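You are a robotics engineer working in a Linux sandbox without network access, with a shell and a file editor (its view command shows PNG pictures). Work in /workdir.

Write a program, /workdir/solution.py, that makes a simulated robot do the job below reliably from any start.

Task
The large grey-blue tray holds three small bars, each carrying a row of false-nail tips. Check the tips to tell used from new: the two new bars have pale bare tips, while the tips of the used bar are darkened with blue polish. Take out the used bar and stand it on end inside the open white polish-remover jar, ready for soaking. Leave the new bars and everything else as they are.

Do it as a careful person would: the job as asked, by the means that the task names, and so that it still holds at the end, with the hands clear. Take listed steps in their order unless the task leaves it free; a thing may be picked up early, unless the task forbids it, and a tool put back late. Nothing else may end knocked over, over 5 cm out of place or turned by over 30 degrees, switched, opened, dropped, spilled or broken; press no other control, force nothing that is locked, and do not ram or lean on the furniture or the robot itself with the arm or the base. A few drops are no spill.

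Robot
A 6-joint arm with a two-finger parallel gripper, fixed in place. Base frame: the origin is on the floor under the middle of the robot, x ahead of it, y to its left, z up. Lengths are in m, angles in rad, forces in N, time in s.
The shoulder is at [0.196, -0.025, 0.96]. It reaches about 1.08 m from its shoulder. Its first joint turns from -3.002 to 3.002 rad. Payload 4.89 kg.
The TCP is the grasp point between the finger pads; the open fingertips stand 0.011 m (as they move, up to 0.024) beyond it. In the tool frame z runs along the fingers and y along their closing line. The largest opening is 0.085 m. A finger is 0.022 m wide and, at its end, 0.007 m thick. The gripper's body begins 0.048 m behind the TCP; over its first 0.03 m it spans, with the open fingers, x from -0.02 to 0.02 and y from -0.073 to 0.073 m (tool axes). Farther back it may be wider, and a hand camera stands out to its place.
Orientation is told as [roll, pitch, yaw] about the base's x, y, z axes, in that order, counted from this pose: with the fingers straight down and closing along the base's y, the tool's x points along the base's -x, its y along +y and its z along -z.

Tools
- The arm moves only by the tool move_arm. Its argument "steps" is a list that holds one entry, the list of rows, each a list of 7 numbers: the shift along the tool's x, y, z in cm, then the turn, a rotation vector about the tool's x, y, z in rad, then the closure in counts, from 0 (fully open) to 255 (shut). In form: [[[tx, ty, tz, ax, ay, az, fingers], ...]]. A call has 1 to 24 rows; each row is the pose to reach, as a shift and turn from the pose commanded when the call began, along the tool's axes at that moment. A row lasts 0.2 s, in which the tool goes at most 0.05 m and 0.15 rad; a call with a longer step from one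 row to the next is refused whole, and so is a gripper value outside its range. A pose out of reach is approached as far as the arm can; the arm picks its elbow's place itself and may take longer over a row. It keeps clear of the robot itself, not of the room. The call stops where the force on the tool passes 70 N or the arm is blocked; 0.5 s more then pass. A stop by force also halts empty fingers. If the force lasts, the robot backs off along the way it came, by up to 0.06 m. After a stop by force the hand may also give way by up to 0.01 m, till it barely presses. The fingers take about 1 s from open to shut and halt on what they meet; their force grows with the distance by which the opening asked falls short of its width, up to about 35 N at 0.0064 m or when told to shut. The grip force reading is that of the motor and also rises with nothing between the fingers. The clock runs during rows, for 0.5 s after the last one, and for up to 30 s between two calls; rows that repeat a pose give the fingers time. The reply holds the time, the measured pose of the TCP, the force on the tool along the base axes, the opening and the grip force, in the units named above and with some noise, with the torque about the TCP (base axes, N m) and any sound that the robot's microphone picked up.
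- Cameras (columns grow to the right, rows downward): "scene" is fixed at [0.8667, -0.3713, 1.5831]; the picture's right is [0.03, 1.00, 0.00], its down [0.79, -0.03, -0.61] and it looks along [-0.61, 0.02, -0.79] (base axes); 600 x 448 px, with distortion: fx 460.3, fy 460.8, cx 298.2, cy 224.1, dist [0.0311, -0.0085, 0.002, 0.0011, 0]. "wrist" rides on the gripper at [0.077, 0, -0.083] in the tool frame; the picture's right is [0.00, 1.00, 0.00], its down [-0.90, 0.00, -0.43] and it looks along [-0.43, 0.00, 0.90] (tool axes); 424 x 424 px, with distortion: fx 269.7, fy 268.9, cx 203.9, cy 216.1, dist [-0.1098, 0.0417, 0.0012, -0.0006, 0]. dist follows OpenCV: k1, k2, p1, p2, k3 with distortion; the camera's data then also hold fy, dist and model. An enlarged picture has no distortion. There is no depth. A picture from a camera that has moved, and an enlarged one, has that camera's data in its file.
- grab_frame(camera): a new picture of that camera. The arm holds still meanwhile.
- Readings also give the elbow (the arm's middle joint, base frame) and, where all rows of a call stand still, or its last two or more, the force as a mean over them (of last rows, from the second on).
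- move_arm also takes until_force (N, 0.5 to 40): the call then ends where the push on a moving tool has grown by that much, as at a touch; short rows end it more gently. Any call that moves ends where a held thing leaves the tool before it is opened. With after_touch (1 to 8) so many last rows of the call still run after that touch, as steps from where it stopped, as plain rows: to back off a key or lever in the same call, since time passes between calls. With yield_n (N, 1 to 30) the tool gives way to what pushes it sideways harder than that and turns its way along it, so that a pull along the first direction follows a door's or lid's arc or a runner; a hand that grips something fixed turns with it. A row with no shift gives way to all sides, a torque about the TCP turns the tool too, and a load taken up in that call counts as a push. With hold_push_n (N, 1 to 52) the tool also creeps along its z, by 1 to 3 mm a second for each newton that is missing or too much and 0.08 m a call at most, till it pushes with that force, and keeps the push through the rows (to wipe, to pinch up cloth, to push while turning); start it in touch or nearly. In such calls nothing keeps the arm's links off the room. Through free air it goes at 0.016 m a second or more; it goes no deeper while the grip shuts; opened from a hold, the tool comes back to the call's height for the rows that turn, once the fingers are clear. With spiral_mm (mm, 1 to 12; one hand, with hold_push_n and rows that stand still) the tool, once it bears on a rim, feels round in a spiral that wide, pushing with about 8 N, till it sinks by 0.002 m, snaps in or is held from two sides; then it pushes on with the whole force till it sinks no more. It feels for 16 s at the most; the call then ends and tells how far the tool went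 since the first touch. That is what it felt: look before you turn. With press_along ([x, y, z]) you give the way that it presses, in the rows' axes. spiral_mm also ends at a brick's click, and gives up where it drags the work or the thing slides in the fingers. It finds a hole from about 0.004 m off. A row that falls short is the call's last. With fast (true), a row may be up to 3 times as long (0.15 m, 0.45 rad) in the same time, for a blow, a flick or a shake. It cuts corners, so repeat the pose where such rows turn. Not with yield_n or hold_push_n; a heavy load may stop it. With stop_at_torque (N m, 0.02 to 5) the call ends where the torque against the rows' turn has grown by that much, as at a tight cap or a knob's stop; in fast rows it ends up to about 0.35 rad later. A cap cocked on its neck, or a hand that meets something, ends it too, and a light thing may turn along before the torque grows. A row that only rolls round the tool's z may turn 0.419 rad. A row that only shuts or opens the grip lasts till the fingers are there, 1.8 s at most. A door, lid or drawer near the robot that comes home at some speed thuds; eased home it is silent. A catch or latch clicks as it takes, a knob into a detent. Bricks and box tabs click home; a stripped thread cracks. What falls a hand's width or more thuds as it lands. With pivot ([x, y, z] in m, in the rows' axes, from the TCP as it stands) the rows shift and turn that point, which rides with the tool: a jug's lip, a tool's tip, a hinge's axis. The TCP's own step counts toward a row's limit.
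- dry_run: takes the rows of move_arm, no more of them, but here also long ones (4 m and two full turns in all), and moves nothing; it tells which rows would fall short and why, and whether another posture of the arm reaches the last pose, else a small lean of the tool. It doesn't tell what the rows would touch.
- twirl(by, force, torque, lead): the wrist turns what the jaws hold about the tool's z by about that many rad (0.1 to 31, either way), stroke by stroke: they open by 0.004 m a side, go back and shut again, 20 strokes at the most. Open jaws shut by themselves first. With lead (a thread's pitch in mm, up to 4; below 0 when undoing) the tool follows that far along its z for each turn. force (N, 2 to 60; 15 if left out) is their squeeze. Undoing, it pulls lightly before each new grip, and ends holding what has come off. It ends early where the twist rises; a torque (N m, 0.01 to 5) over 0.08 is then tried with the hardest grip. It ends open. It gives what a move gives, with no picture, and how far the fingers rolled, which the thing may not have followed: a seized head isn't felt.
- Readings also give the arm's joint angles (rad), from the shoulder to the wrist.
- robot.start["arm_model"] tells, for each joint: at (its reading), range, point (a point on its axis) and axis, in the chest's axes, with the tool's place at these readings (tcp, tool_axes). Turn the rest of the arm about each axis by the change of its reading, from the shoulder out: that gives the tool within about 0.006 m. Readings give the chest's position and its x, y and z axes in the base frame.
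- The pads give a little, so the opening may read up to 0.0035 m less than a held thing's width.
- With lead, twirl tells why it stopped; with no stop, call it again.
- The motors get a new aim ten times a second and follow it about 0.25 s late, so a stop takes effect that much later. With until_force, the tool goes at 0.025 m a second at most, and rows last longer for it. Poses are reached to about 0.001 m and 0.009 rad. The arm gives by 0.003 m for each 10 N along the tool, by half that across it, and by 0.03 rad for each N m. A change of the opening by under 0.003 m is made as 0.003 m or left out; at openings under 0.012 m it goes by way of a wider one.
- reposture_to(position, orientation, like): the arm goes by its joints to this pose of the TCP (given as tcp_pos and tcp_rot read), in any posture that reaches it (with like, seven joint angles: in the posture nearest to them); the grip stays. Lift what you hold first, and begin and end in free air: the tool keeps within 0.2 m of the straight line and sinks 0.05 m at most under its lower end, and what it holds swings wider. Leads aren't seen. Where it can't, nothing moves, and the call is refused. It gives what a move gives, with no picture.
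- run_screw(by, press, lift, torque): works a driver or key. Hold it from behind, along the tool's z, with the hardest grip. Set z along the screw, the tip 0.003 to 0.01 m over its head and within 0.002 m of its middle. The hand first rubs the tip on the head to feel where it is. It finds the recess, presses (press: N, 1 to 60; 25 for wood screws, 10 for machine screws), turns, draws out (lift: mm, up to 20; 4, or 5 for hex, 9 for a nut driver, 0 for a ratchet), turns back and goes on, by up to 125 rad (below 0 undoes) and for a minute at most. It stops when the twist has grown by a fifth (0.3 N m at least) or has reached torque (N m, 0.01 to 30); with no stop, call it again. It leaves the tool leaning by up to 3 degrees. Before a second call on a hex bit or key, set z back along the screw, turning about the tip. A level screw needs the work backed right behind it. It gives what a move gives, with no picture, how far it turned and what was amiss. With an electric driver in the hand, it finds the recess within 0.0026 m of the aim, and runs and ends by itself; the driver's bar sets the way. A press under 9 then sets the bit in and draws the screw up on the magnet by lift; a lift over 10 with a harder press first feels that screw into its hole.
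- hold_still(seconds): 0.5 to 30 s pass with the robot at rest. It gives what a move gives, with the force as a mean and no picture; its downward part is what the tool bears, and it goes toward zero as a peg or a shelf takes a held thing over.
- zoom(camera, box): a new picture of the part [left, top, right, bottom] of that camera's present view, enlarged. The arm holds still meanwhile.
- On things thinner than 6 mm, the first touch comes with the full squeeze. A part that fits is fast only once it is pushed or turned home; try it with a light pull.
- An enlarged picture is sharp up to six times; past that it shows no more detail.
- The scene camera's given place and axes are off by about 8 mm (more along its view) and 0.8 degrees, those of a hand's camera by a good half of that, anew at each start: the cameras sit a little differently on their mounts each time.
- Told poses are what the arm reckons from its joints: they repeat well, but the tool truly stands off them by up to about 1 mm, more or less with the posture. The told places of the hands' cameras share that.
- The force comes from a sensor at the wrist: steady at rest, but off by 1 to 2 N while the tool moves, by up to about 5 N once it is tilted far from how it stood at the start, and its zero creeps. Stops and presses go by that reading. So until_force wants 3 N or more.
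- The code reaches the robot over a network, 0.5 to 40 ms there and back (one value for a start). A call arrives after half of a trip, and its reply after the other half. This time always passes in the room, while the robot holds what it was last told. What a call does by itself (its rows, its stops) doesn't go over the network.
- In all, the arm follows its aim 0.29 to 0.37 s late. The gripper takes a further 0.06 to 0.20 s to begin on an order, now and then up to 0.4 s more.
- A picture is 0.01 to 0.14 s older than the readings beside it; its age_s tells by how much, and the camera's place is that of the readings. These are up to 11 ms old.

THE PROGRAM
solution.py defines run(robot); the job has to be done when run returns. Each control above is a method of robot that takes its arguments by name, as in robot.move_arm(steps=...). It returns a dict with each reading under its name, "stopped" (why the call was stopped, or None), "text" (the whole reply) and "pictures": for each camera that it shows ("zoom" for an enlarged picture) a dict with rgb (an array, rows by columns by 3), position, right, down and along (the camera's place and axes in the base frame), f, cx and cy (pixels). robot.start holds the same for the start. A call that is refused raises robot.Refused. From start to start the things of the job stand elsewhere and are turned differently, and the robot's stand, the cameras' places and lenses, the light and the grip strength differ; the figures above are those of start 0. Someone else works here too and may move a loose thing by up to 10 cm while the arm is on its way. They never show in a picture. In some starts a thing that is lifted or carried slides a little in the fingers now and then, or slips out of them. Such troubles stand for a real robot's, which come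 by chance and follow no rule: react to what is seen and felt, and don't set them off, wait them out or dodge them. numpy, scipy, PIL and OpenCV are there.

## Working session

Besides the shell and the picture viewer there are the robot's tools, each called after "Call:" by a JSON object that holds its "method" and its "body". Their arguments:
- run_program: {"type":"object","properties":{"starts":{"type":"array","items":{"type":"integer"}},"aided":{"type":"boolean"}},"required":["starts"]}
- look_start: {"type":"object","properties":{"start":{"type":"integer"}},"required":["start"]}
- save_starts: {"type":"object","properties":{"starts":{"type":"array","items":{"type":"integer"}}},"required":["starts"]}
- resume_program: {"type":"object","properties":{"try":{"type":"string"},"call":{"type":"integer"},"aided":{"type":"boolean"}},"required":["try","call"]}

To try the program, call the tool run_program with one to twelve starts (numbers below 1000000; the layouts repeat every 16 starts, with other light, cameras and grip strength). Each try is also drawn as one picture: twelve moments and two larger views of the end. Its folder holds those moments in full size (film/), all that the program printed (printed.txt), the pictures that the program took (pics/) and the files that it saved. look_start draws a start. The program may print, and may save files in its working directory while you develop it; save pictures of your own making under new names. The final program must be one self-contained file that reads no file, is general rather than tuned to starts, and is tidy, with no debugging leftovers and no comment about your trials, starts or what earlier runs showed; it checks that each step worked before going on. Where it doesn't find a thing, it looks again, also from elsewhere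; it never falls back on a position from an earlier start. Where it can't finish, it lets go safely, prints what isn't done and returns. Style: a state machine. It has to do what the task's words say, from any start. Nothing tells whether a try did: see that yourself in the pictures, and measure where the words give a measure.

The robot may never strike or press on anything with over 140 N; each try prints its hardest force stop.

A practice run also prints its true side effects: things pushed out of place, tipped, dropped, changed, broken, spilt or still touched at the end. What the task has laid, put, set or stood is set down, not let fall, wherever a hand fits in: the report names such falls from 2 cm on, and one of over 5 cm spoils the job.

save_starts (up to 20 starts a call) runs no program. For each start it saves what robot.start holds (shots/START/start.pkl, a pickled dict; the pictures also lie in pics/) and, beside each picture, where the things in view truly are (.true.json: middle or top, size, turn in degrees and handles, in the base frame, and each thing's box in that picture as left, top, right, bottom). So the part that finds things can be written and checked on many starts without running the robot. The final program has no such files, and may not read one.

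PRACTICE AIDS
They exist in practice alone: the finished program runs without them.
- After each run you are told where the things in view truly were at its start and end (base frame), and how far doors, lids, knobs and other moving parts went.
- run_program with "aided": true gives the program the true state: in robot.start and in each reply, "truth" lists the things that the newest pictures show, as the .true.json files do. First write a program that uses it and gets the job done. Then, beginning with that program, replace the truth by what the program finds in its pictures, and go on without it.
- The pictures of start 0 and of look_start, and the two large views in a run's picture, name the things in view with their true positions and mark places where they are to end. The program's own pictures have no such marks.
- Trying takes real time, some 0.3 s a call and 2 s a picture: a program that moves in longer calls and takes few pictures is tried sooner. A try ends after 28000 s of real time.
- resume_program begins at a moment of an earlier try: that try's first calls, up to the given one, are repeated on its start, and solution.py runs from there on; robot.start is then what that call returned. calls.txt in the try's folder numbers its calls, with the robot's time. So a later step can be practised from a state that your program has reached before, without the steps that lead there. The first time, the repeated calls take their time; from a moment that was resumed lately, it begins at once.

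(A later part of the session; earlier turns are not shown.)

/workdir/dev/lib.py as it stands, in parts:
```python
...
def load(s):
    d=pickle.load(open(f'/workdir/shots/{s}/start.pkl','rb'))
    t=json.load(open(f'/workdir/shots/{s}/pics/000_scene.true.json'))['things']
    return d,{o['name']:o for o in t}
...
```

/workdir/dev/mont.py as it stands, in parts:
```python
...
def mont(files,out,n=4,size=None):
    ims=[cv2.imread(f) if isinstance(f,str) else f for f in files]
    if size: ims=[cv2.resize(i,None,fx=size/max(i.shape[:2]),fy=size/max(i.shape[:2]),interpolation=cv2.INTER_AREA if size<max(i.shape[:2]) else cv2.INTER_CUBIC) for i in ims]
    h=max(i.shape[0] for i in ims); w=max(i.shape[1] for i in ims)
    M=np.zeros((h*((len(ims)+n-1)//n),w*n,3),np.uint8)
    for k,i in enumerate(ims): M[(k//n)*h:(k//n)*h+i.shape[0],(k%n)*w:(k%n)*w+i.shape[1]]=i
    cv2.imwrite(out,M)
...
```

```bash
cd /workdir; cat dev/p4_plan.py dev/aided.py
```

```text
# ---------------------------------------------------------------- planning

def tray_inset(x, y):
    """How far inside the tray's outline a point of the tray's frame lies."""
    dx, dy = np.abs(x) - TRAY_HALF[0] + TRAY_CORNER, np.abs(y) - TRAY_HALF[1] + TRAY_CORNER
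    return (TRAY_CORNER - np.hypot(np.maximum(dx, 0), np.maximum(dy, 0))
            - np.minimum(np.maximum(dx, dy), 0))


def bar_spheres():
    return np.array([(x, y, 0.002, 0.008) for x in np.linspace(-0.04, 0.04, 11)
                     for y in (-0.006, 0.006)])


class Space:
    """Free room in and round the tray, whose frame has its y axis pointing away from the wall."""

    CELL = 0.002
    XS = np.arange(-0.2, 0.2, CELL)
    YS = np.arange(-0.16, 0.16, CELL)
    ZS = np.arange(0.0, 0.13, CELL)
    X, Y = np.meshgrid(XS, YS, indexing="ij")

    def __init__(self, tray, kinematics, jar=None, clutter=None):
        self.tray, self.kinematics = tray, kinematics
        inset = tray_inset(self.X, self.Y)
        height = TRAY_DEPTH * np.clip(1 - (inset - TRAY_FLANGE) / TRAY_SLOPE, 0, 1) * (inset > 0)
        if clutter is not None:
            height = np.maximum(height, clutter)
        if jar is not None:
            x, y, _ = tray.local(jar)
            radius = np.hypot(self.X - x, self.Y - y)
            height = np.maximum(height, np.select([radius < COLLAR_RADIUS, radius < JAR_RADIUS],
                                                  [JAR_HEIGHT, JAR_SHOULDER]))
        self.distance = ndimage.distance_transform_edt(self.ZS >= height[..., None], self.CELL)
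        self.distance -= self.CELL / 2

    def _from_room(self, points, radii):
        return min(np.min(points[:, 1] - radii) + TRAY_HALF[1] + WALL_GAP,
                   TRAY_HALF[0] + END_GAP - np.max(np.abs(points[:, 0]) + radii, initial=0,
                                                   where=points[:, 0] * self.far_end > 0))

    @property
    def far_end(self):
        return -np.sign(self.tray.local(self.kinematics.base)[0])

    def clearance(self, pose, spheres):
        """Least distance of spheres that ride with the pose from the things in the tray."""
        points = self.tray.local(pose(spheres[:, :3]))
        index = (points - [self.XS[0], self.YS[0], 0]) / self.CELL
        distance = ndimage.map_coordinates(self.distance, index.T, order=1, mode="nearest")
        outside = np.linalg.norm(index - np.clip(index, 0, np.array(self.distance.shape) - 1), axis=1)
        return np.min(np.hypot(distance, outside * self.CELL) - spheres[:, 3])

    def arm_clearance(self, pose):
        """Least distance of arm and hand from the room; negative where the pose is out of reach."""
        arm = self.kinematics.spheres(pose)
        if arm is None:
            return -1.0
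        hand = np.array([[0.085, 0, -0.096], [0, 0.05, -0.05], [0, -0.05, -0.05]])
        points = self.tray.local(np.vstack([arm[:, :3], pose(hand)]))
        return self._from_room(points, np.r_[arm[:, 3], 0.022, 0.025, 0.025])


@dataclass
class Grasp:
    tool: Pose
    opening: float
    rating: float


def grasp_pose(bar, floor, along, lean, place):
    """Tool pose whose fingertips end over `place` on the bar's axis, just above the floor.

    `along` is the level direction in which the camera stands out, and the fingers point that
    way by `lean` from straight down.
    """
    across = np.cross(UP, along)
    outline = bar(np.vstack([BOX_CORNERS, TIP_TOPS])) @ across
    width = np.ptp(outline)
    tips = bar.p + place * along + ((outline.max() + outline.min()) / 2 - bar.p @ across) * across
    tips[2] = floor + FLOOR_GAP + PAD_HALF * abs(np.sin(lean))
    z = np.sin(lean) * along - np.cos(lean) * UP
    return Pose(tips - finger_reach(width) * z, axes_from(z, along)), width


BOX_CORNERS = np.array(list(itertools.product((-1, 1), repeat=3))) * BAR_HALF
TIP_TOPS = TIPS + [0, 0, TIP_HALF[2]]
WALL_MARGIN = 0.012
THING_MARGIN = 0.003


def level_axis(bar):
    return unit(bar.R[:, 0] * [1, 1, 0])


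def rate(space, tool, spheres):
    """Clearance as a multiple of the margins that are wanted; from 1 on a pose is usable."""
    room = space.arm_clearance(tool) / WALL_MARGIN
    return min(room, space.clearance(tool, spheres) / THING_MARGIN) if room > 0 else room


def end_grasp(space, bar):
    """The best leaning grasp on an end of the bar, from which it can be stood up in the jar."""
    grasps = []
    for sign, degrees in itertools.product((1, -1), (36, 31, 42)):
        lean = np.radians(degrees)
        place = HELD_LENGTH - BAR_HALF[0] - PAD_HALF * np.cos(lean)
        tool, width = grasp_pose(bar, space.tray.p[2], sign * level_axis(bar), lean, place)
        opening = width + 2 * FINGER_PLAY
        rating = min(rate(space, tool, hand_spheres(opening)), 2.5) - 0.02 * abs(degrees - 36)
        grasps.append(Grasp(tool, opening, rating))
    return max(grasps, key=lambda grasp: grasp.rating)


def carrying_grasps(space, bar):
    """Usable grasps anywhere on the bar, the best first."""
    grasps = []
    for sign, degrees, place, play in itertools.product(
            (1, -1), range(-40, 41, 8), np.linspace(-0.04, 0.04, 11), (FINGER_PLAY, 0.003)):
        tool, width = grasp_pose(bar, space.tray.p[2], sign * level_axis(bar),
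                                 np.radians(degrees), place)
        rating = rate(space, tool, hand_spheres(width + 2 * play))
        if rating >= 1:
            rating = (min(rating, 2.0) - 12 * abs(place) - 0.01 * abs(degrees - 8)
                      - 150 * (FINGER_PLAY - play))
            grasps.append(Grasp(tool, width + 2 * play, rating))
    return sorted(grasps, key=lambda grasp: -grasp.rating)


def carry_height(space, start, goal, spheres):
    """The least lift at which hand and bar pass freely from start to goal, or None."""
    for lift in (0.012, 0.03, 0.06, 0.095):
        way = space.kinematics.between(start.shifted(lift * UP), goal.shifted(lift * UP),
                                       np.linspace(0, 1, 12))
        if all(rate(space, pose, spheres) >= 0.9 for pose in way):
            return lift
    return None


def plan_shift(space, bar):
    """A grasp, a goal pose of the tool and a lift that bring the bar to where an end is free."""
    grasps = carrying_grasps(space, bar)[:12]
    steps = np.arange(-0.15, 0.151, 0.01)
    moves = sorted(itertools.product(steps, steps, np.radians(np.arange(-90, 91, 10))),
                   key=lambda move: np.hypot(move[0], move[1]) + 0.03 * abs(move[2]))
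    body = bar_spheres()
    for dx, dy, angle in moves if grasps else ():
        there = Pose(bar.p + [dx, dy, 0], turn(angle * UP) @ bar.R)
        x, y, _ = space.tray.local(there.p)
        if (tray_inset(x, y) < 0.05 or space.clearance(there, body) < 0.008
                or end_grasp(space, there).rating < 2.3):
            continue
        for grasp in grasps:
            held = grasp.tool.inverse() * bar
            goal = there * held.inverse()
            spheres = hand_spheres(grasp.opening)
            if rate(space, goal, spheres) >= 1:
                loaded = np.vstack([spheres, np.column_stack([held(body[:, :3]), body[:, 3]])])
                lift = carry_height(space, grasp.tool, goal, loaded)
                if lift:
                    return grasp, goal, lift
    return None


def upright_pose(held, jar, bearing, height):
    """Tool pose that stands the held bar over the jar's axis, its foot this high over the tray.

    The hand's body then lies from the jar in the direction `bearing`.
    """
    down = held.R[:, 0] * np.sign(held.p @ held.R[:, 0])
    foot = held([0, 0, 0.001]) + BAR_HALF[0] * down
    R = axes_from(-UP, -heading(bearing)) @ axes_from(down, np.array([0.0, 0.0, 1.0])).T
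    return Pose(jar + height * UP - R @ foot, R)


def seated_height(held, opening):
    """How low the bar's foot can go: to the jar's floor, or till the pads all but touch the rim."""
    pose = upright_pose(held, np.zeros(3), 0.0, 0.0)
    pads = pose([[x, 0, finger_reach(opening)] for x in (-PAD_HALF, PAD_HALF)])
    return max(JAR_FLOOR, JAR_HEIGHT + FLOOR_GAP - pads[:, 2].min())


def insertion_bearing(space, held, jar, opening):
    """The side from which the hand best holds the bar over the jar, or None."""
    open_side = np.arctan2(space.tray.R[1, 1], space.tray.R[0, 1])
    wanted = open_side - 0.5 * space.far_end * -1
    body = hand_spheres(opening + 2 * FINGER_PLAY)
    body = body[body[:, 2] < -0.04]
    best = (0.0, None)
    for off in np.radians(np.arange(-100, 101, 10)):
        tool = upright_pose(held, jar, wanted + off, seated_height(held, opening))
        rating = min(rate(space, tool, body), space.arm_clearance(tool.shifted(0.1 * UP)) / WALL_MARGIN)
        if rating >= 1:
            best = max(best, (min(rating, 3) - 0.3 * abs(off), wanted + off), key=lambda b: b[0])
    return best[1]


import pickle
def dbg(*a):
    with open('dbg.txt','a') as f: print(*a,file=f)
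U=np.array([1,-1,0])/2**.5; V=np.array([1,1,0])/2**.5
CAMERA_MOUNT=Pose(CAMERA_PLACE,np.column_stack([[0,1,0],[-np.cos(CAMERA_PITCH),0,-np.sin(CAMERA_PITCH)],[-np.sin(CAMERA_PITCH),0,np.cos(CAMERA_PITCH)]]))
def view_pose(eye,aim,top):
    along=unit(aim-eye); down=-unit(top-along*(top@along))
    cam=Pose(eye,np.column_stack([np.cross(down,along),down,along])@turn([-0.15,0,0]))
    return cam*CAMERA_MOUNT.inverse()
def clutter_truth():
    h=np.zeros_like(Space.X)
    for u,v,a,b,z in [(-.123,.076,.015,.025,.05),(-.127,-.052,.01,.01,.074),(.095,.058,.046,.013,.018),(.095,-.052,.046,.013,.018)]:
        h[(abs(Space.X-u)<a+.002)&(abs(Space.Y-v)<b+.002)]=z
    return h
def run(robot):
    log=[]
    try: run2(robot,log)
    finally: pickle.dump(log,open('log.pkl','wb'))
def run2(robot,log):
    a=Arm(robot); K=a.kinematics; T={}
    def upd(o):
        for x in o.get('truth',[]): T[x['name']]=x
    upd(robot.start); log.append(('start',robot.start,None,dict(T)))
    c=np.array(T['used tip bar']['centre'])+[0.005,0.012,0]; c[2]=.846
    tray=Pose(c,np.c_[U,V,UP])
    def tbar():
        t=T['used tip bar']; return Pose(np.array(t['centre'])-[0,0,.003],turn(UP*np.radians(t['yaw'])))
    def tjar(): return np.array(T['remover jar']['top'])-[0,0,.004]
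    def shot(tag,cam='wrist',pts=None):
        if pts is None: o=robot.grab_frame(camera=cam)
        else:
            p=robot.start['pictures']['scene']
            P,f,cc,sz=(Pose(p['position'],np.c_[p['right'],p['down'],p['along']]),p['f'],[p['cx'],p['cy']],[600,448]) if cam=='scene' else (a.pose*CAMERA_MOUNT,265,[204,216],[424,424])
            Y=P.local(pts); q=np.clip(Y[:,:2]/Y[:,2:]*f+cc,0,sz)
            try: o=robot.zoom(camera=cam,box=[*map(int,q.min(0)),*map(int,q.max(0))])
            except robot.Refused as e: print(tag,e); return
        upd(o); log.append((tag,o,(a.pose.p,a.pose.R,a.opening),dict(T)))
    jarpts=lambda: tjar()+[[x,y,z] for x in(-.028,.028) for y in (-.028,.028) for z in (.04,.09)]
    barpts=lambda b: b(BOX_CORNERS*[1.15,1.5,2.5])
    def state(tag):
        b=T['used tip bar']; dbg(tag,'open %.4f'%a.opening,'stop',a.stopped and a.stopped[:70],'bar',np.round(tray.local(b['centre']),3),'intool',np.round(a.pose.local(b['centre']),3),b['yaw'],b['tilt'],b['size'],'jar',np.round(tray.local(tjar())[:2],3) if 'remover jar' in T else None)
    shot('scenebar','scene',tbar().p+[[x,y,z] for x in(-.06,.06) for y in (-.06,.06) for z in (0,.02)])
    q=tray.local(a.pose.p)
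    if q[1]<-0.08:
        assert a.move(Pose(tray([q[0]-.025,q[1]+.1,q[2]]),a.pose.R)); assert a.move(Pose(tray([q[0]-.025,.03,q[2]]),a.pose.R))
    sp=Space(tray,K)
    for k,(eye,top) in enumerate([((0,.15,.31),V),((-.13,.05,.31),-U),((.045,-.03,.29),-V),((-.06,-.01,.31),-V)]):
        P=view_pose(tray(eye),tray([0,0,0]),top); dbg('view',np.round(tray.local(P.p),3),round(sp.arm_clearance(P),3),round(K.roll(P),2))
        assert a.move(P); shot(f'view{k}'); shot(f'view{k}bar',pts=barpts(tbar()))
        if 'remover jar' in T: shot(f'view{k}jar',pts=jarpts())
        state(f'view{k}')
    over=a.pose
    for attempt in range(6):
        bar,jar=tbar(),tjar(); sp=Space(tray,K,jar,clutter_truth())
        if T['used tip bar']['tilt']>5: print('not flat'); shot('odd'); shot('oddbar',pts=barpts(tbar())); return
        g=end_grasp(sp,bar); shift=None
        if g.rating<1:
            shift=plan_shift(sp,bar)
            if not shift: print('no plan'); return
            g=shift[0]
        a.closure=int(255*(1-g.opening/FULL_OPENING))
        a.move(g.tool.shifted(.1*UP)); shot('above'); shot('abovebar',pts=barpts(tbar())); state('above')
        if np.linalg.norm(tbar().p-bar.p)>.003 or np.linalg.norm(tjar()-jar)>.003: print('MOVED'); continue
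        a.move(g.tool.shifted(.015*UP)); shot('near'); state('near')
        if np.linalg.norm(tbar().p-bar.p)>.003 or np.linalg.norm(tjar()-jar)>.003: print('MOVED near',tray.local(tbar().p),tray.local(tjar())); a.move(a.pose.shifted(.1*UP)); continue
        a.feel(g.tool); shot('at'); state('at')
        a.set_opening(0); shot('shut'); state('shut')
        held=a.pose.inverse()*bar
        if shift:
            ok=a.move(g.tool.shifted(shift[2]*UP),.05); shot('slift'); state('slift')
            a.move(shift[1].shifted(shift[2]*UP),.05); shot('scarry'); state('scarry'); a.feel(shift[1]); a.set_opening(g.opening); a.move(a.pose.shifted(.1*UP)); shot('shifted'); state('shifted')
            continue
        ok=a.move(a.pose.shifted(.04*UP),.08); shot('lift'); state('lift')
        b=insertion_bearing(sp,held,jar,.026)
        if ok:
            ok=a.move(a.pose.shifted(.14*UP),.1); shot('lift2'); state('lift2')
        if ok:
            ok=a.move(upright_pose(held,jar,b,.115),.1); shot('up'); shot('upbar',pts=barpts(a.pose*held)); shot('upjar',pts=jarpts()); state('up')
        if ok:
            ok=a.move(upright_pose(held,tjar(),b,.09),.05); shot('hover'); shot('hoverbar',pts=barpts(a.pose*held)); shot('hoverjar',pts=jarpts()); state('hover')
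            shot('hoverscene','scene',tjar()+[[x,y,z] for x in(-.05,.05) for y in (-.05,.05) for z in (0,.2)])
        if not ok or a.opening<.015:
            print('LOST',a.stopped); a.closure=0; a.move(Pose(a.pose.p+[0,0,.03],a.pose.R)); a.move(over); shot('lost'); shot('lostbar',pts=barpts(tbar())); state('lost'); continue
        off=(a.pose*held)([0,0,.003])-np.array(T['used tip bar']['centre']); print('slid',np.round(off,4))
        off[2]=0
        a.feel(upright_pose(held,tjar()+off,b,.06)); shot('half'); state('half')
        a.feel(upright_pose(held,tjar()+off,b,seated_height(held,.026))); shot('in'); state('in')
        a.set_opening(.04); shot('released'); state('released')
        a.move(a.pose.shifted(.03*UP-.03*a.pose.R[:,2]),.05); a.move(a.pose.shifted(.07*UP)); shot('end'); shot('endjar',pts=jarpts()); state('end')
        return
```

```bash
cd /workdir; cat dev/lib.py dev/mont.py dev/show.py dev/ba0.py; cat shots/0/pics/000_scene.true.json | head -c 5000; ls shots/0/pics
```

```text
import pickle,json,numpy as np,cv2
from scipy.spatial.transform import Rotation as Rot
def load(s):
    d=pickle.load(open(f'/workdir/shots/{s}/start.pkl','rb'))
    t=json.load(open(f'/workdir/shots/{s}/pics/000_scene.true.json'))['things']
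    return d,{o['name']:o for o in t}
U=np.array([1,-1,0])/2**.5; V=np.array([1,1,0])/2**.5
def tray_of(t):
    c=np.array(t['used tip bar']['centre'])+[0.005,0.012,0]; c[2]=0; return c
def KD(p):
    K=np.array([[p['f'],0,p['cx']],[0,p.get('fy',p['f']),p['cy']],[0,0,1.]]); return K,np.array(p.get('dist',np.zeros(5)),float)
def Rc(p): return np.array([p['right'],p['down'],p['along']],float).T
def proj(p,X):
    K,D=KD(p); Y=(np.atleast_2d(X)-p['position'])@Rc(p)
    return cv2.projectPoints(Y.astype(float),np.zeros(3),np.zeros(3),K,D)[0][:,0]
def ray(p,uv):
    K,D=KD(p); n=cv2.undistortPoints(np.atleast_2d(np.array(uv,float))[:,None],K,D)[:,0]
    r=np.c_[n,np.ones(len(n))]@Rc(p).T; return r/np.linalg.norm(r,axis=1)[:,None]
def hit(p,uv,z):
    r=ray(p,uv); return np.array(p['position'])+r*((z-p['position'][2])/r[:,2])[:,None]
import sys,cv2,numpy as np
def mont(files,out,n=4,size=None):
    ims=[cv2.imread(f) if isinstance(f,str) else f for f in files]
    if size: ims=[cv2.resize(i,None,fx=size/max(i.shape[:2]),fy=size/max(i.shape[:2]),interpolation=cv2.INTER_AREA if size<max(i.shape[:2]) else cv2.INTER_CUBIC) for i in ims]
    h=max(i.shape[0] for i in ims); w=max(i.shape[1] for i in ims)
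    M=np.zeros((h*((len(ims)+n-1)//n),w*n,3),np.uint8)
    for k,i in enumerate(ims): M[(k//n)*h:(k//n)*h+i.shape[0],(k%n)*w:(k%n)*w+i.shape[1]]=i
    cv2.imwrite(out,M)
if __name__=='__main__': mont(sys.argv[4:],sys.argv[1],int(sys.argv[2]),int(sys.argv[3]) or None)
import sys,pickle,cv2,re
from mont import mont
def show(run,pat,n=6,size=320,out='/tmp/a.png'):
    ims=[]
    for r in run.split(','):
      for tag,o,a,T in pickle.load(open(f'/workdir/runs/{r}/log.pkl','rb')):
        if re.search(pat,tag):
            for k,p in o['pictures'].items():
                im=p['rgb'][...,::-1].copy(); cv2.putText(im,r.split('start')[-1]+' '+tag,(4,20),0,.7,(0,0,255),2); ims.append(im)
    mont(ims,out,n,size)
if __name__=='__main__': show(sys.argv[1],sys.argv[2],int(sys.argv[3]),int(sys.argv[4]))
from lib import *
from scipy.optimize import least_squares
from mont import mont
log=pickle.load(open('../runs/004_start4/log.pkl','rb'))
def tips(rgb):
    f=cv2.GaussianBlur(rgb.astype(np.float32),(0,0),1)
    m=((f[...,2]-f[...,0])/(f.sum(2)/3+25)>0.4).astype(np.uint8)
    m=cv2.morphologyEx(m,cv2.MORPH_OPEN,np.ones((5,5)))
    out=[]
    for c in cv2.findContours(m,cv2.RETR_EXTERNAL,cv2.CHAIN_APPROX_NONE)[0]:
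        h=cv2.convexHull(c); M=cv2.moments(h)
        if M['m00']>500 and cv2.contourArea(c)>.8*M['m00']: out.append([M['m10']/M['m00'],M['m01']/M['m00']])
    return np.array(out)
bar=np.array([0.573,-0.488,0.855]); jar=np.array([0.494,-0.471,0.846])
obs=[]
for tag,o,a in log:
    if tag.endswith('bar'):
        p=o['pictures']['zoom']; t=tips(p['rgb']); X=hit(p,t,0.861); t=t[np.argsort(X@V)]
        print(tag,len(t),np.round((hit(p,t,.861)-bar)@V,4),np.round((hit(p,t,.861)-bar)@U,4))
        if len(t)==5: obs.append((p,t))
def corr(p,x):
    q=dict(p); R=Rc(p); q['position']=p['position']+R@x[:3]; R=R@Rot.from_rotvec(x[3:6]).as_matrix()
    q['right'],q['down'],q['along']=R.T; return q
def res(x):
    d=np.array([np.cos(x[9]),np.sin(x[9]),0]); X=x[6:9]+np.arange(-2,3)[:,None]*x[10]*d
    return np.concatenate([(proj(corr(p,x),X)-t).ravel() for p,t in obs]+[x[:3]/.004,x[3:6]/.008])
r=least_squares(res,np.r_[np.zeros(6),bar,.785,.017],x_scale=.01); x=r.x
print(np.round(x,4)); print(np.round(r.fun[:-6].reshape(-1,10),1)); print(np.round(np.sqrt(np.diag(np.linalg.inv(r.jac.T@r.jac))),4))
ims=[]
for tag,o,a in log:
    if 'zoom' not in o['pictures'] or tag[0] in 'd': continue
    p=corr(o['pictures']['zoom'],x); S=1.15; im=cv2.resize(p['rgb'][...,::-1],None,fx=S,fy=S,interpolation=cv2.INTER_CUBIC)
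    def dots(X,col): 
        for q in (proj(p,X)+.5)*S-.5: cv2.circle(im,tuple((q*16).astype(int)),14,col,-1,cv2.LINE_AA,4)
    th=np.linspace(0,2*np.pi,36,endpoint=False); C=np.c_[np.cos(th),np.sin(th),0*th]
    if tag.endswith('jar'):
        for rr,z in [(.02,.08),(.022,.08),(.024,.059),(.028,.046),(.028,.004)]: dots(jar+C*rr+[0,0,z],(0,0,255))
    else:
        for z,col in [(.846,(0,255,0)),(.858,(0,0,255))]:
            b=np.r_[x[6:8],z]
            dots(np.array([b+s*V*.046+w*U*.013 for s in np.linspace(-1,1,15) for w in (-1,1)]+[b+s*V*.046+w*U*.013 for w in np.linspace(-1,1,5) for s in (-1,1)]),col)
        for k in range(-2,3): dots(x[6:9]+k*x[10]*V+C[::2,:1]*U*.0115+C[::2,1:2]*V*.0065,(0,255,255))
    ims.append(im)
mont(ims,'/tmp/a.png',4)
c=np.array([0.578,-0.476,0]); ims=[]
def rr(inset,z,r=0.04,n=25):
    a,b=.165-r,.1225-r; out=[]
    for k,(sx,sy) in enumerate([(1,1),(-1,1),(-1,-1),(1,-1)]):
        for t in np.linspace(0,np.pi/2,6)+k*np.pi/2: out.append([sx*a+(r-inset)*np.cos(t),sy*b+(r-inset)*np.sin(t)])
    out=np.array(out+out[:1]); out=np.concatenate([np.linspace(p,q,max(1,int(np.linalg.norm(p-q)/.015)),endpoint=False) for p,q in zip(out,out[1:])])
    return c+out[:,:1]*U+out[:,1:]*V+[0,0,z]
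for tag,o,a in log:
    if tag in 'bd':
        p=corr(o['pictures']['wrist'],x); S=2.3; im=cv2.resize(p['rgb'][...,::-1],None,fx=S,fy=S,interpolation=cv2.INTER_CUBIC)
        dots(rr(0,.881),(0,0,255)); dots(rr(.011,.881),(0,255,0)); dots(rr(.028,.845),(0,255,255)); ims.append(im)
mont(ims,'/tmp/a.png',2)
for s,uv in [(1,[(350,255),(590,258)]),(12,[(280,258),(590,262)]),(2,[(330,235),(590,290)])]:
    d,t=load(s); X=hit(d['pictures']['scene'],uv,0)-tray_of(t); print(np.round(X@U,3),np.round(X@V,3))
{"time_s": 0.0, "things": [{"name": "used tip bar", "centre": [0.608, -0.452, 0.855], "size": [0.092, 0.026, 0.018], "yaw": 45.0, "tilt": 0, "foot_top_z": [0.846, 0.864], "box": [212, 346, 263, 398]}, {"name": "remover jar", "top": [0.603, -0.376, 0.85], "size": [0.038, 0.038], "yaw": 135.0}, {"name": "lipstick cap", "centre": [0.487, -0.387, 0.898], "size": [0.02, 0.02, 0.044], "yaw": -45.0, "tilt": 0, "foot_top_z": [0.876, 0.92], "box": [269, 275, 285, 300]}, {"name": "lipstick", "centre": [0.487, -0.387, 0.879], "size": [0.019, 0.019, 0.066], "yaw": -45.0, "tilt": 0, "foot_top_z": [0.846, 0.912], "box": [271, 295, 285, 308]}]}000_scene.json
000_scene.png
000_scene.true.json
000_wrist.json
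000_wrist.png
000_wrist.true.json
```

```bash
cd /workdir/dev; python3 show.py 009_start6 '.' 6 320; cp /tmp/a.png /tmp/a6.png; python3 -c "
from mont import mont
mont([f'../shots/{s}/pics/000_scene.png' for s in range(16)],'/tmp/b.png',4,480)"
```

```text
(no output)
```

View /tmp/a6.png

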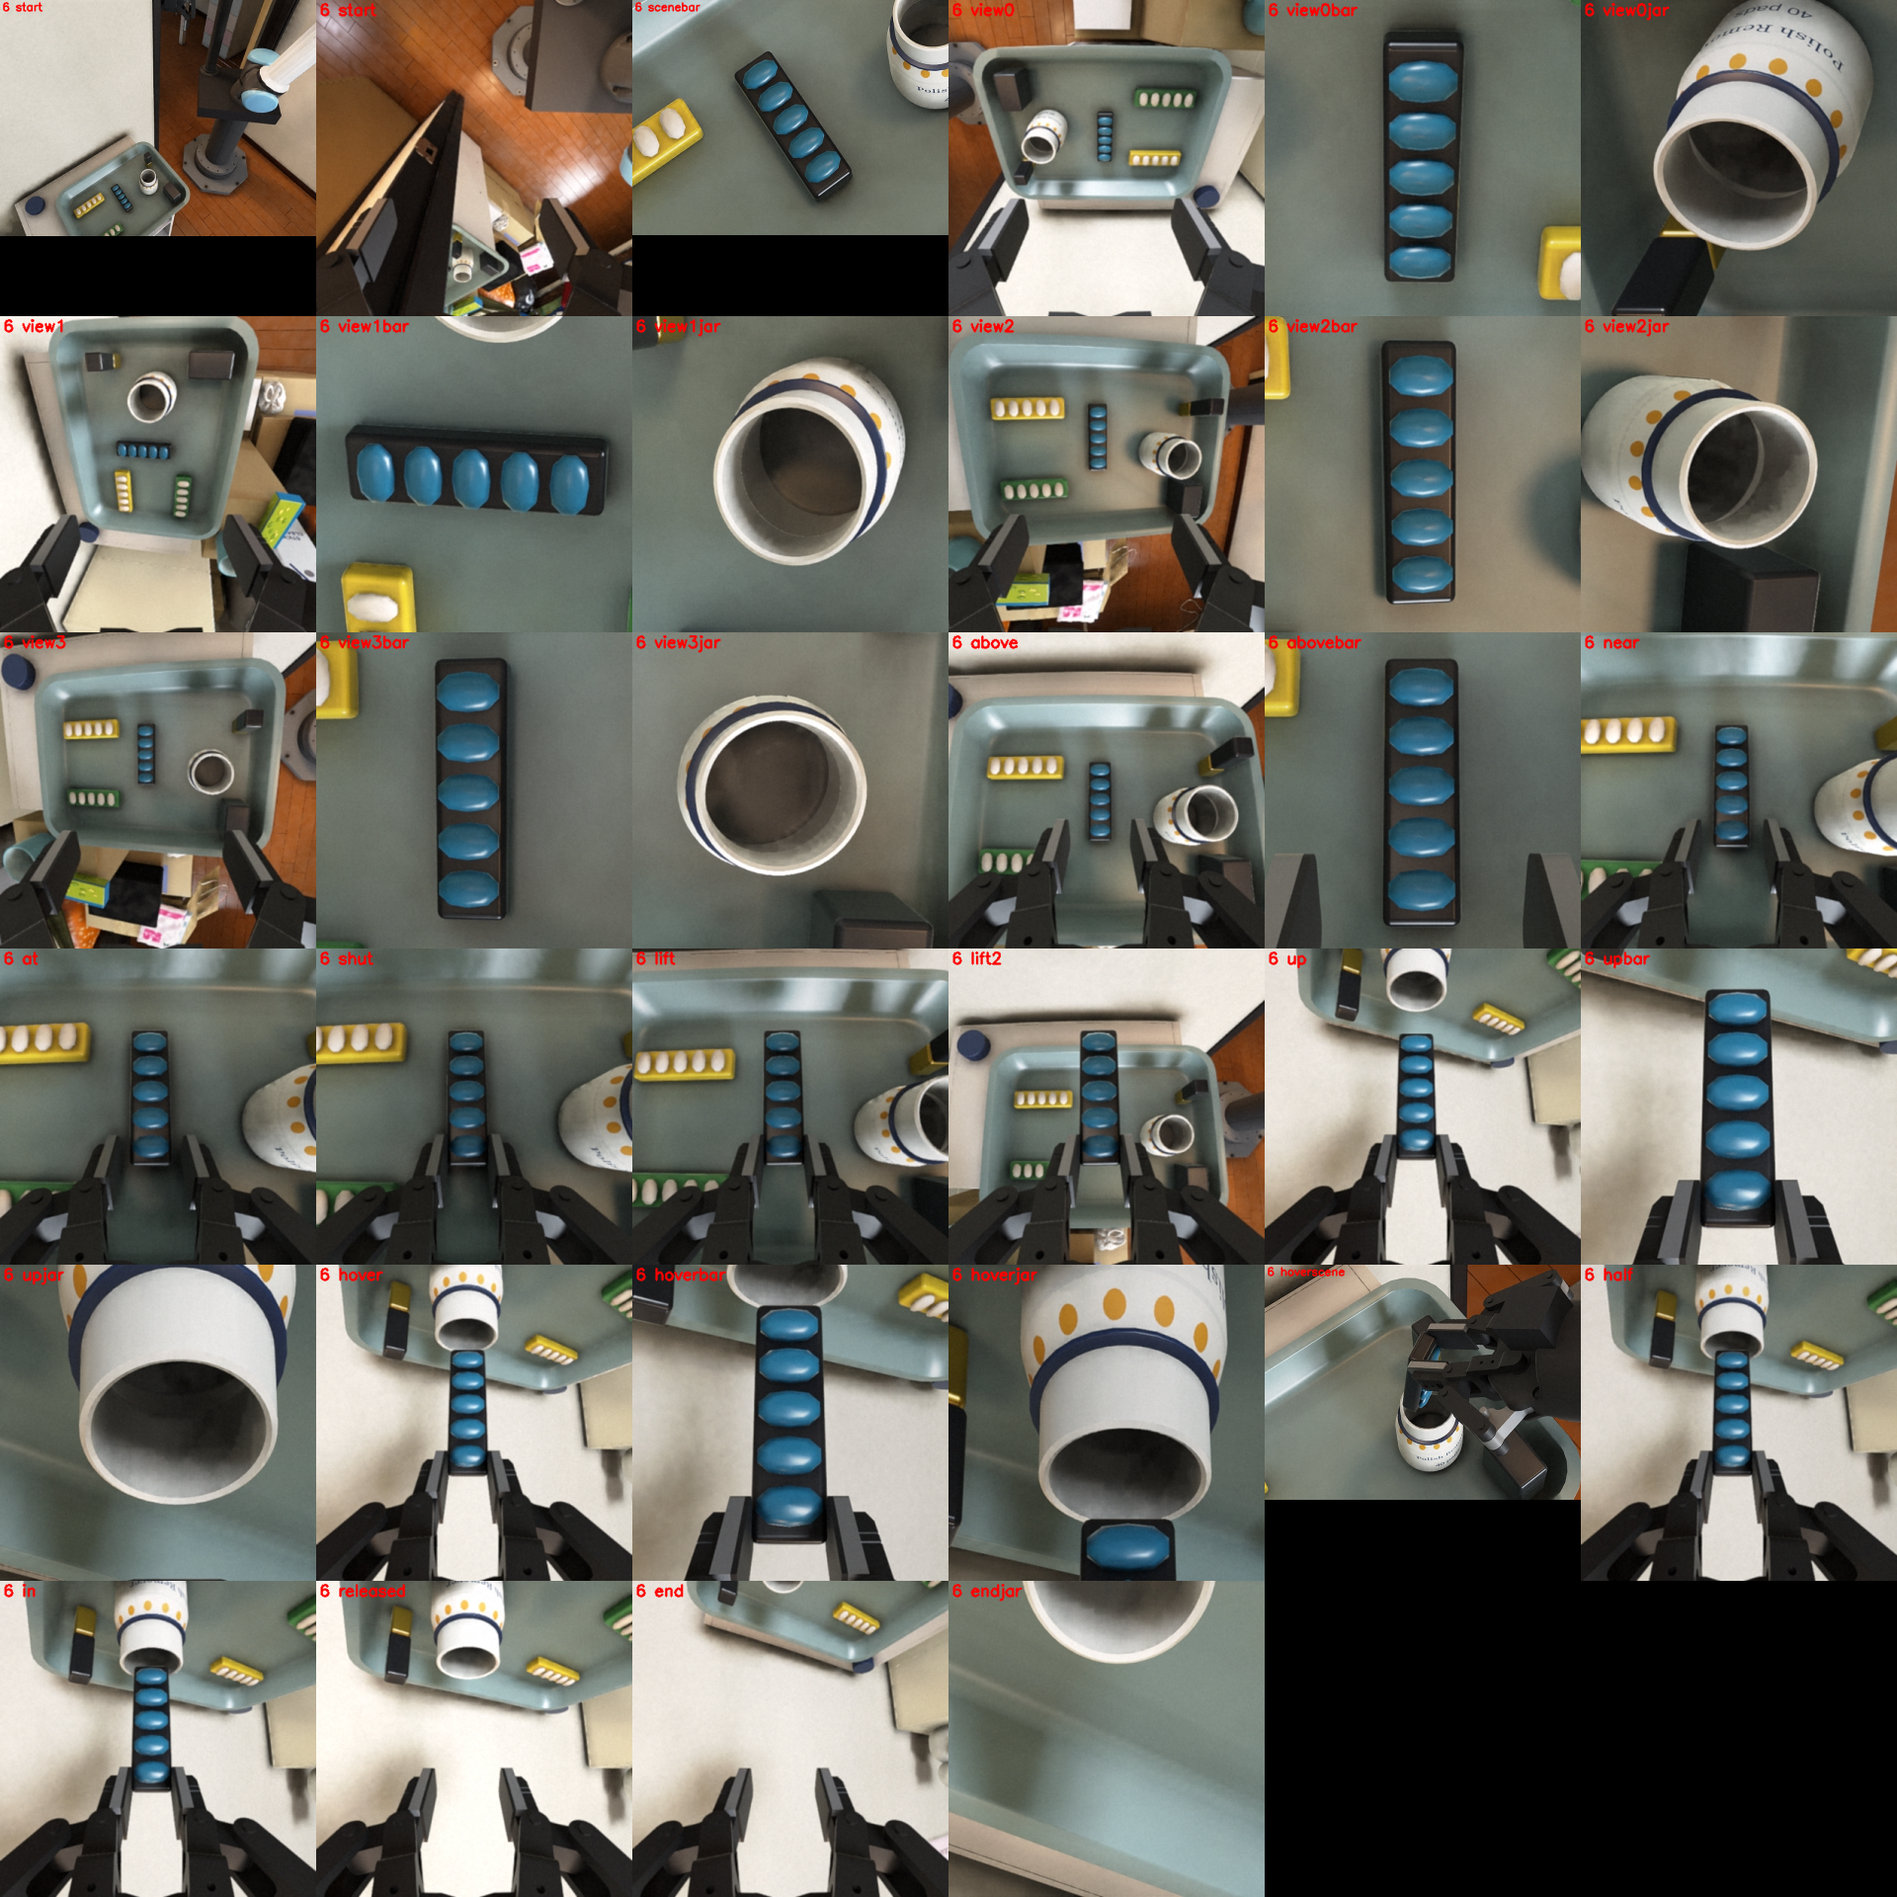

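View /tmp/b.png

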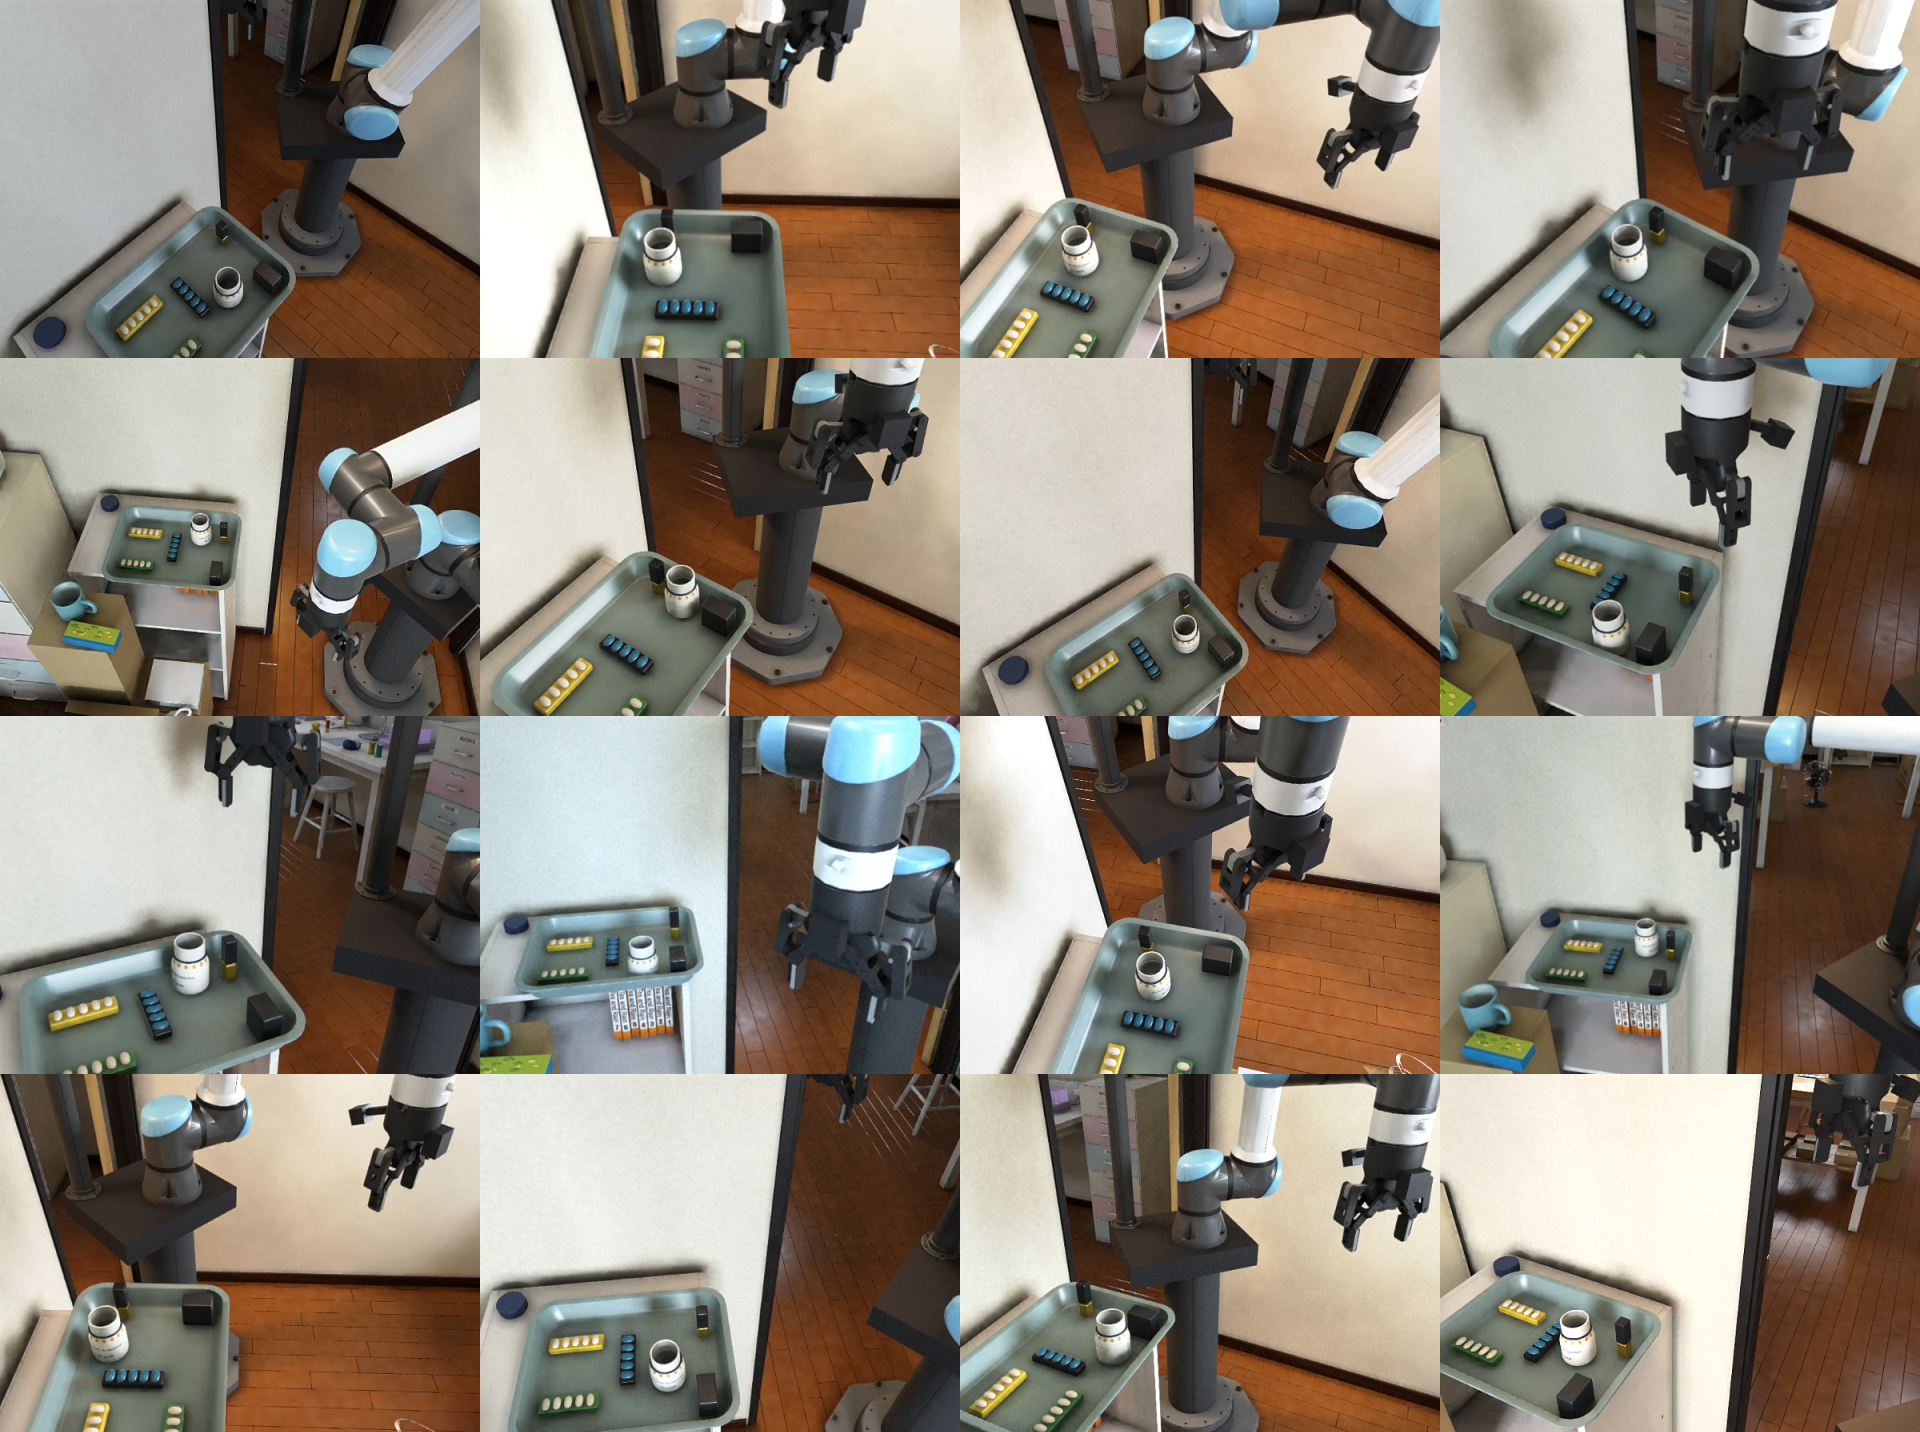

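```bash
cd /workdir/dev; cat > data.py <<'E'
import pickle,numpy as np
RUNS={0:'006_start0',1:'005_start1',2:'006_start2',3:'006_start3',4:'009_start4',5:'006_start5',6:'009_start6',7:'006_start7',8:'009_start8',9:'006_start9',10:'009_start10',11:'009_start11',12:'009_start12',13:'009_start13',14:'006_start14',15:'009_start15'}
def log(s): return pickle.load(open(f'/workdir/runs/{RUNS[s]}/log.pkl','rb'))
def pic(o): return list(o['pictures'].values())[0]
E
python3 - <<'E'
from data import *
from mont import mont
import cv2
ims=[]
for s in range(16):
    for tag,o,a,T in log(s):
        if tag=='scenebar':
            im=pic(o)['rgb']; ims.append(im[...,::-1].copy())
mont(ims,'/tmp/a.png',4,480)
ims=[]
for s in range(16):
    for tag,o,a,T in log(s):
        if tag in('view0','view3'):
            im=pic(o)['rgb']; ims.append(im[:340,:,::-1].copy())
mont(ims,'/tmp/b.png',6,330)
E
```

```text
(no output)
```

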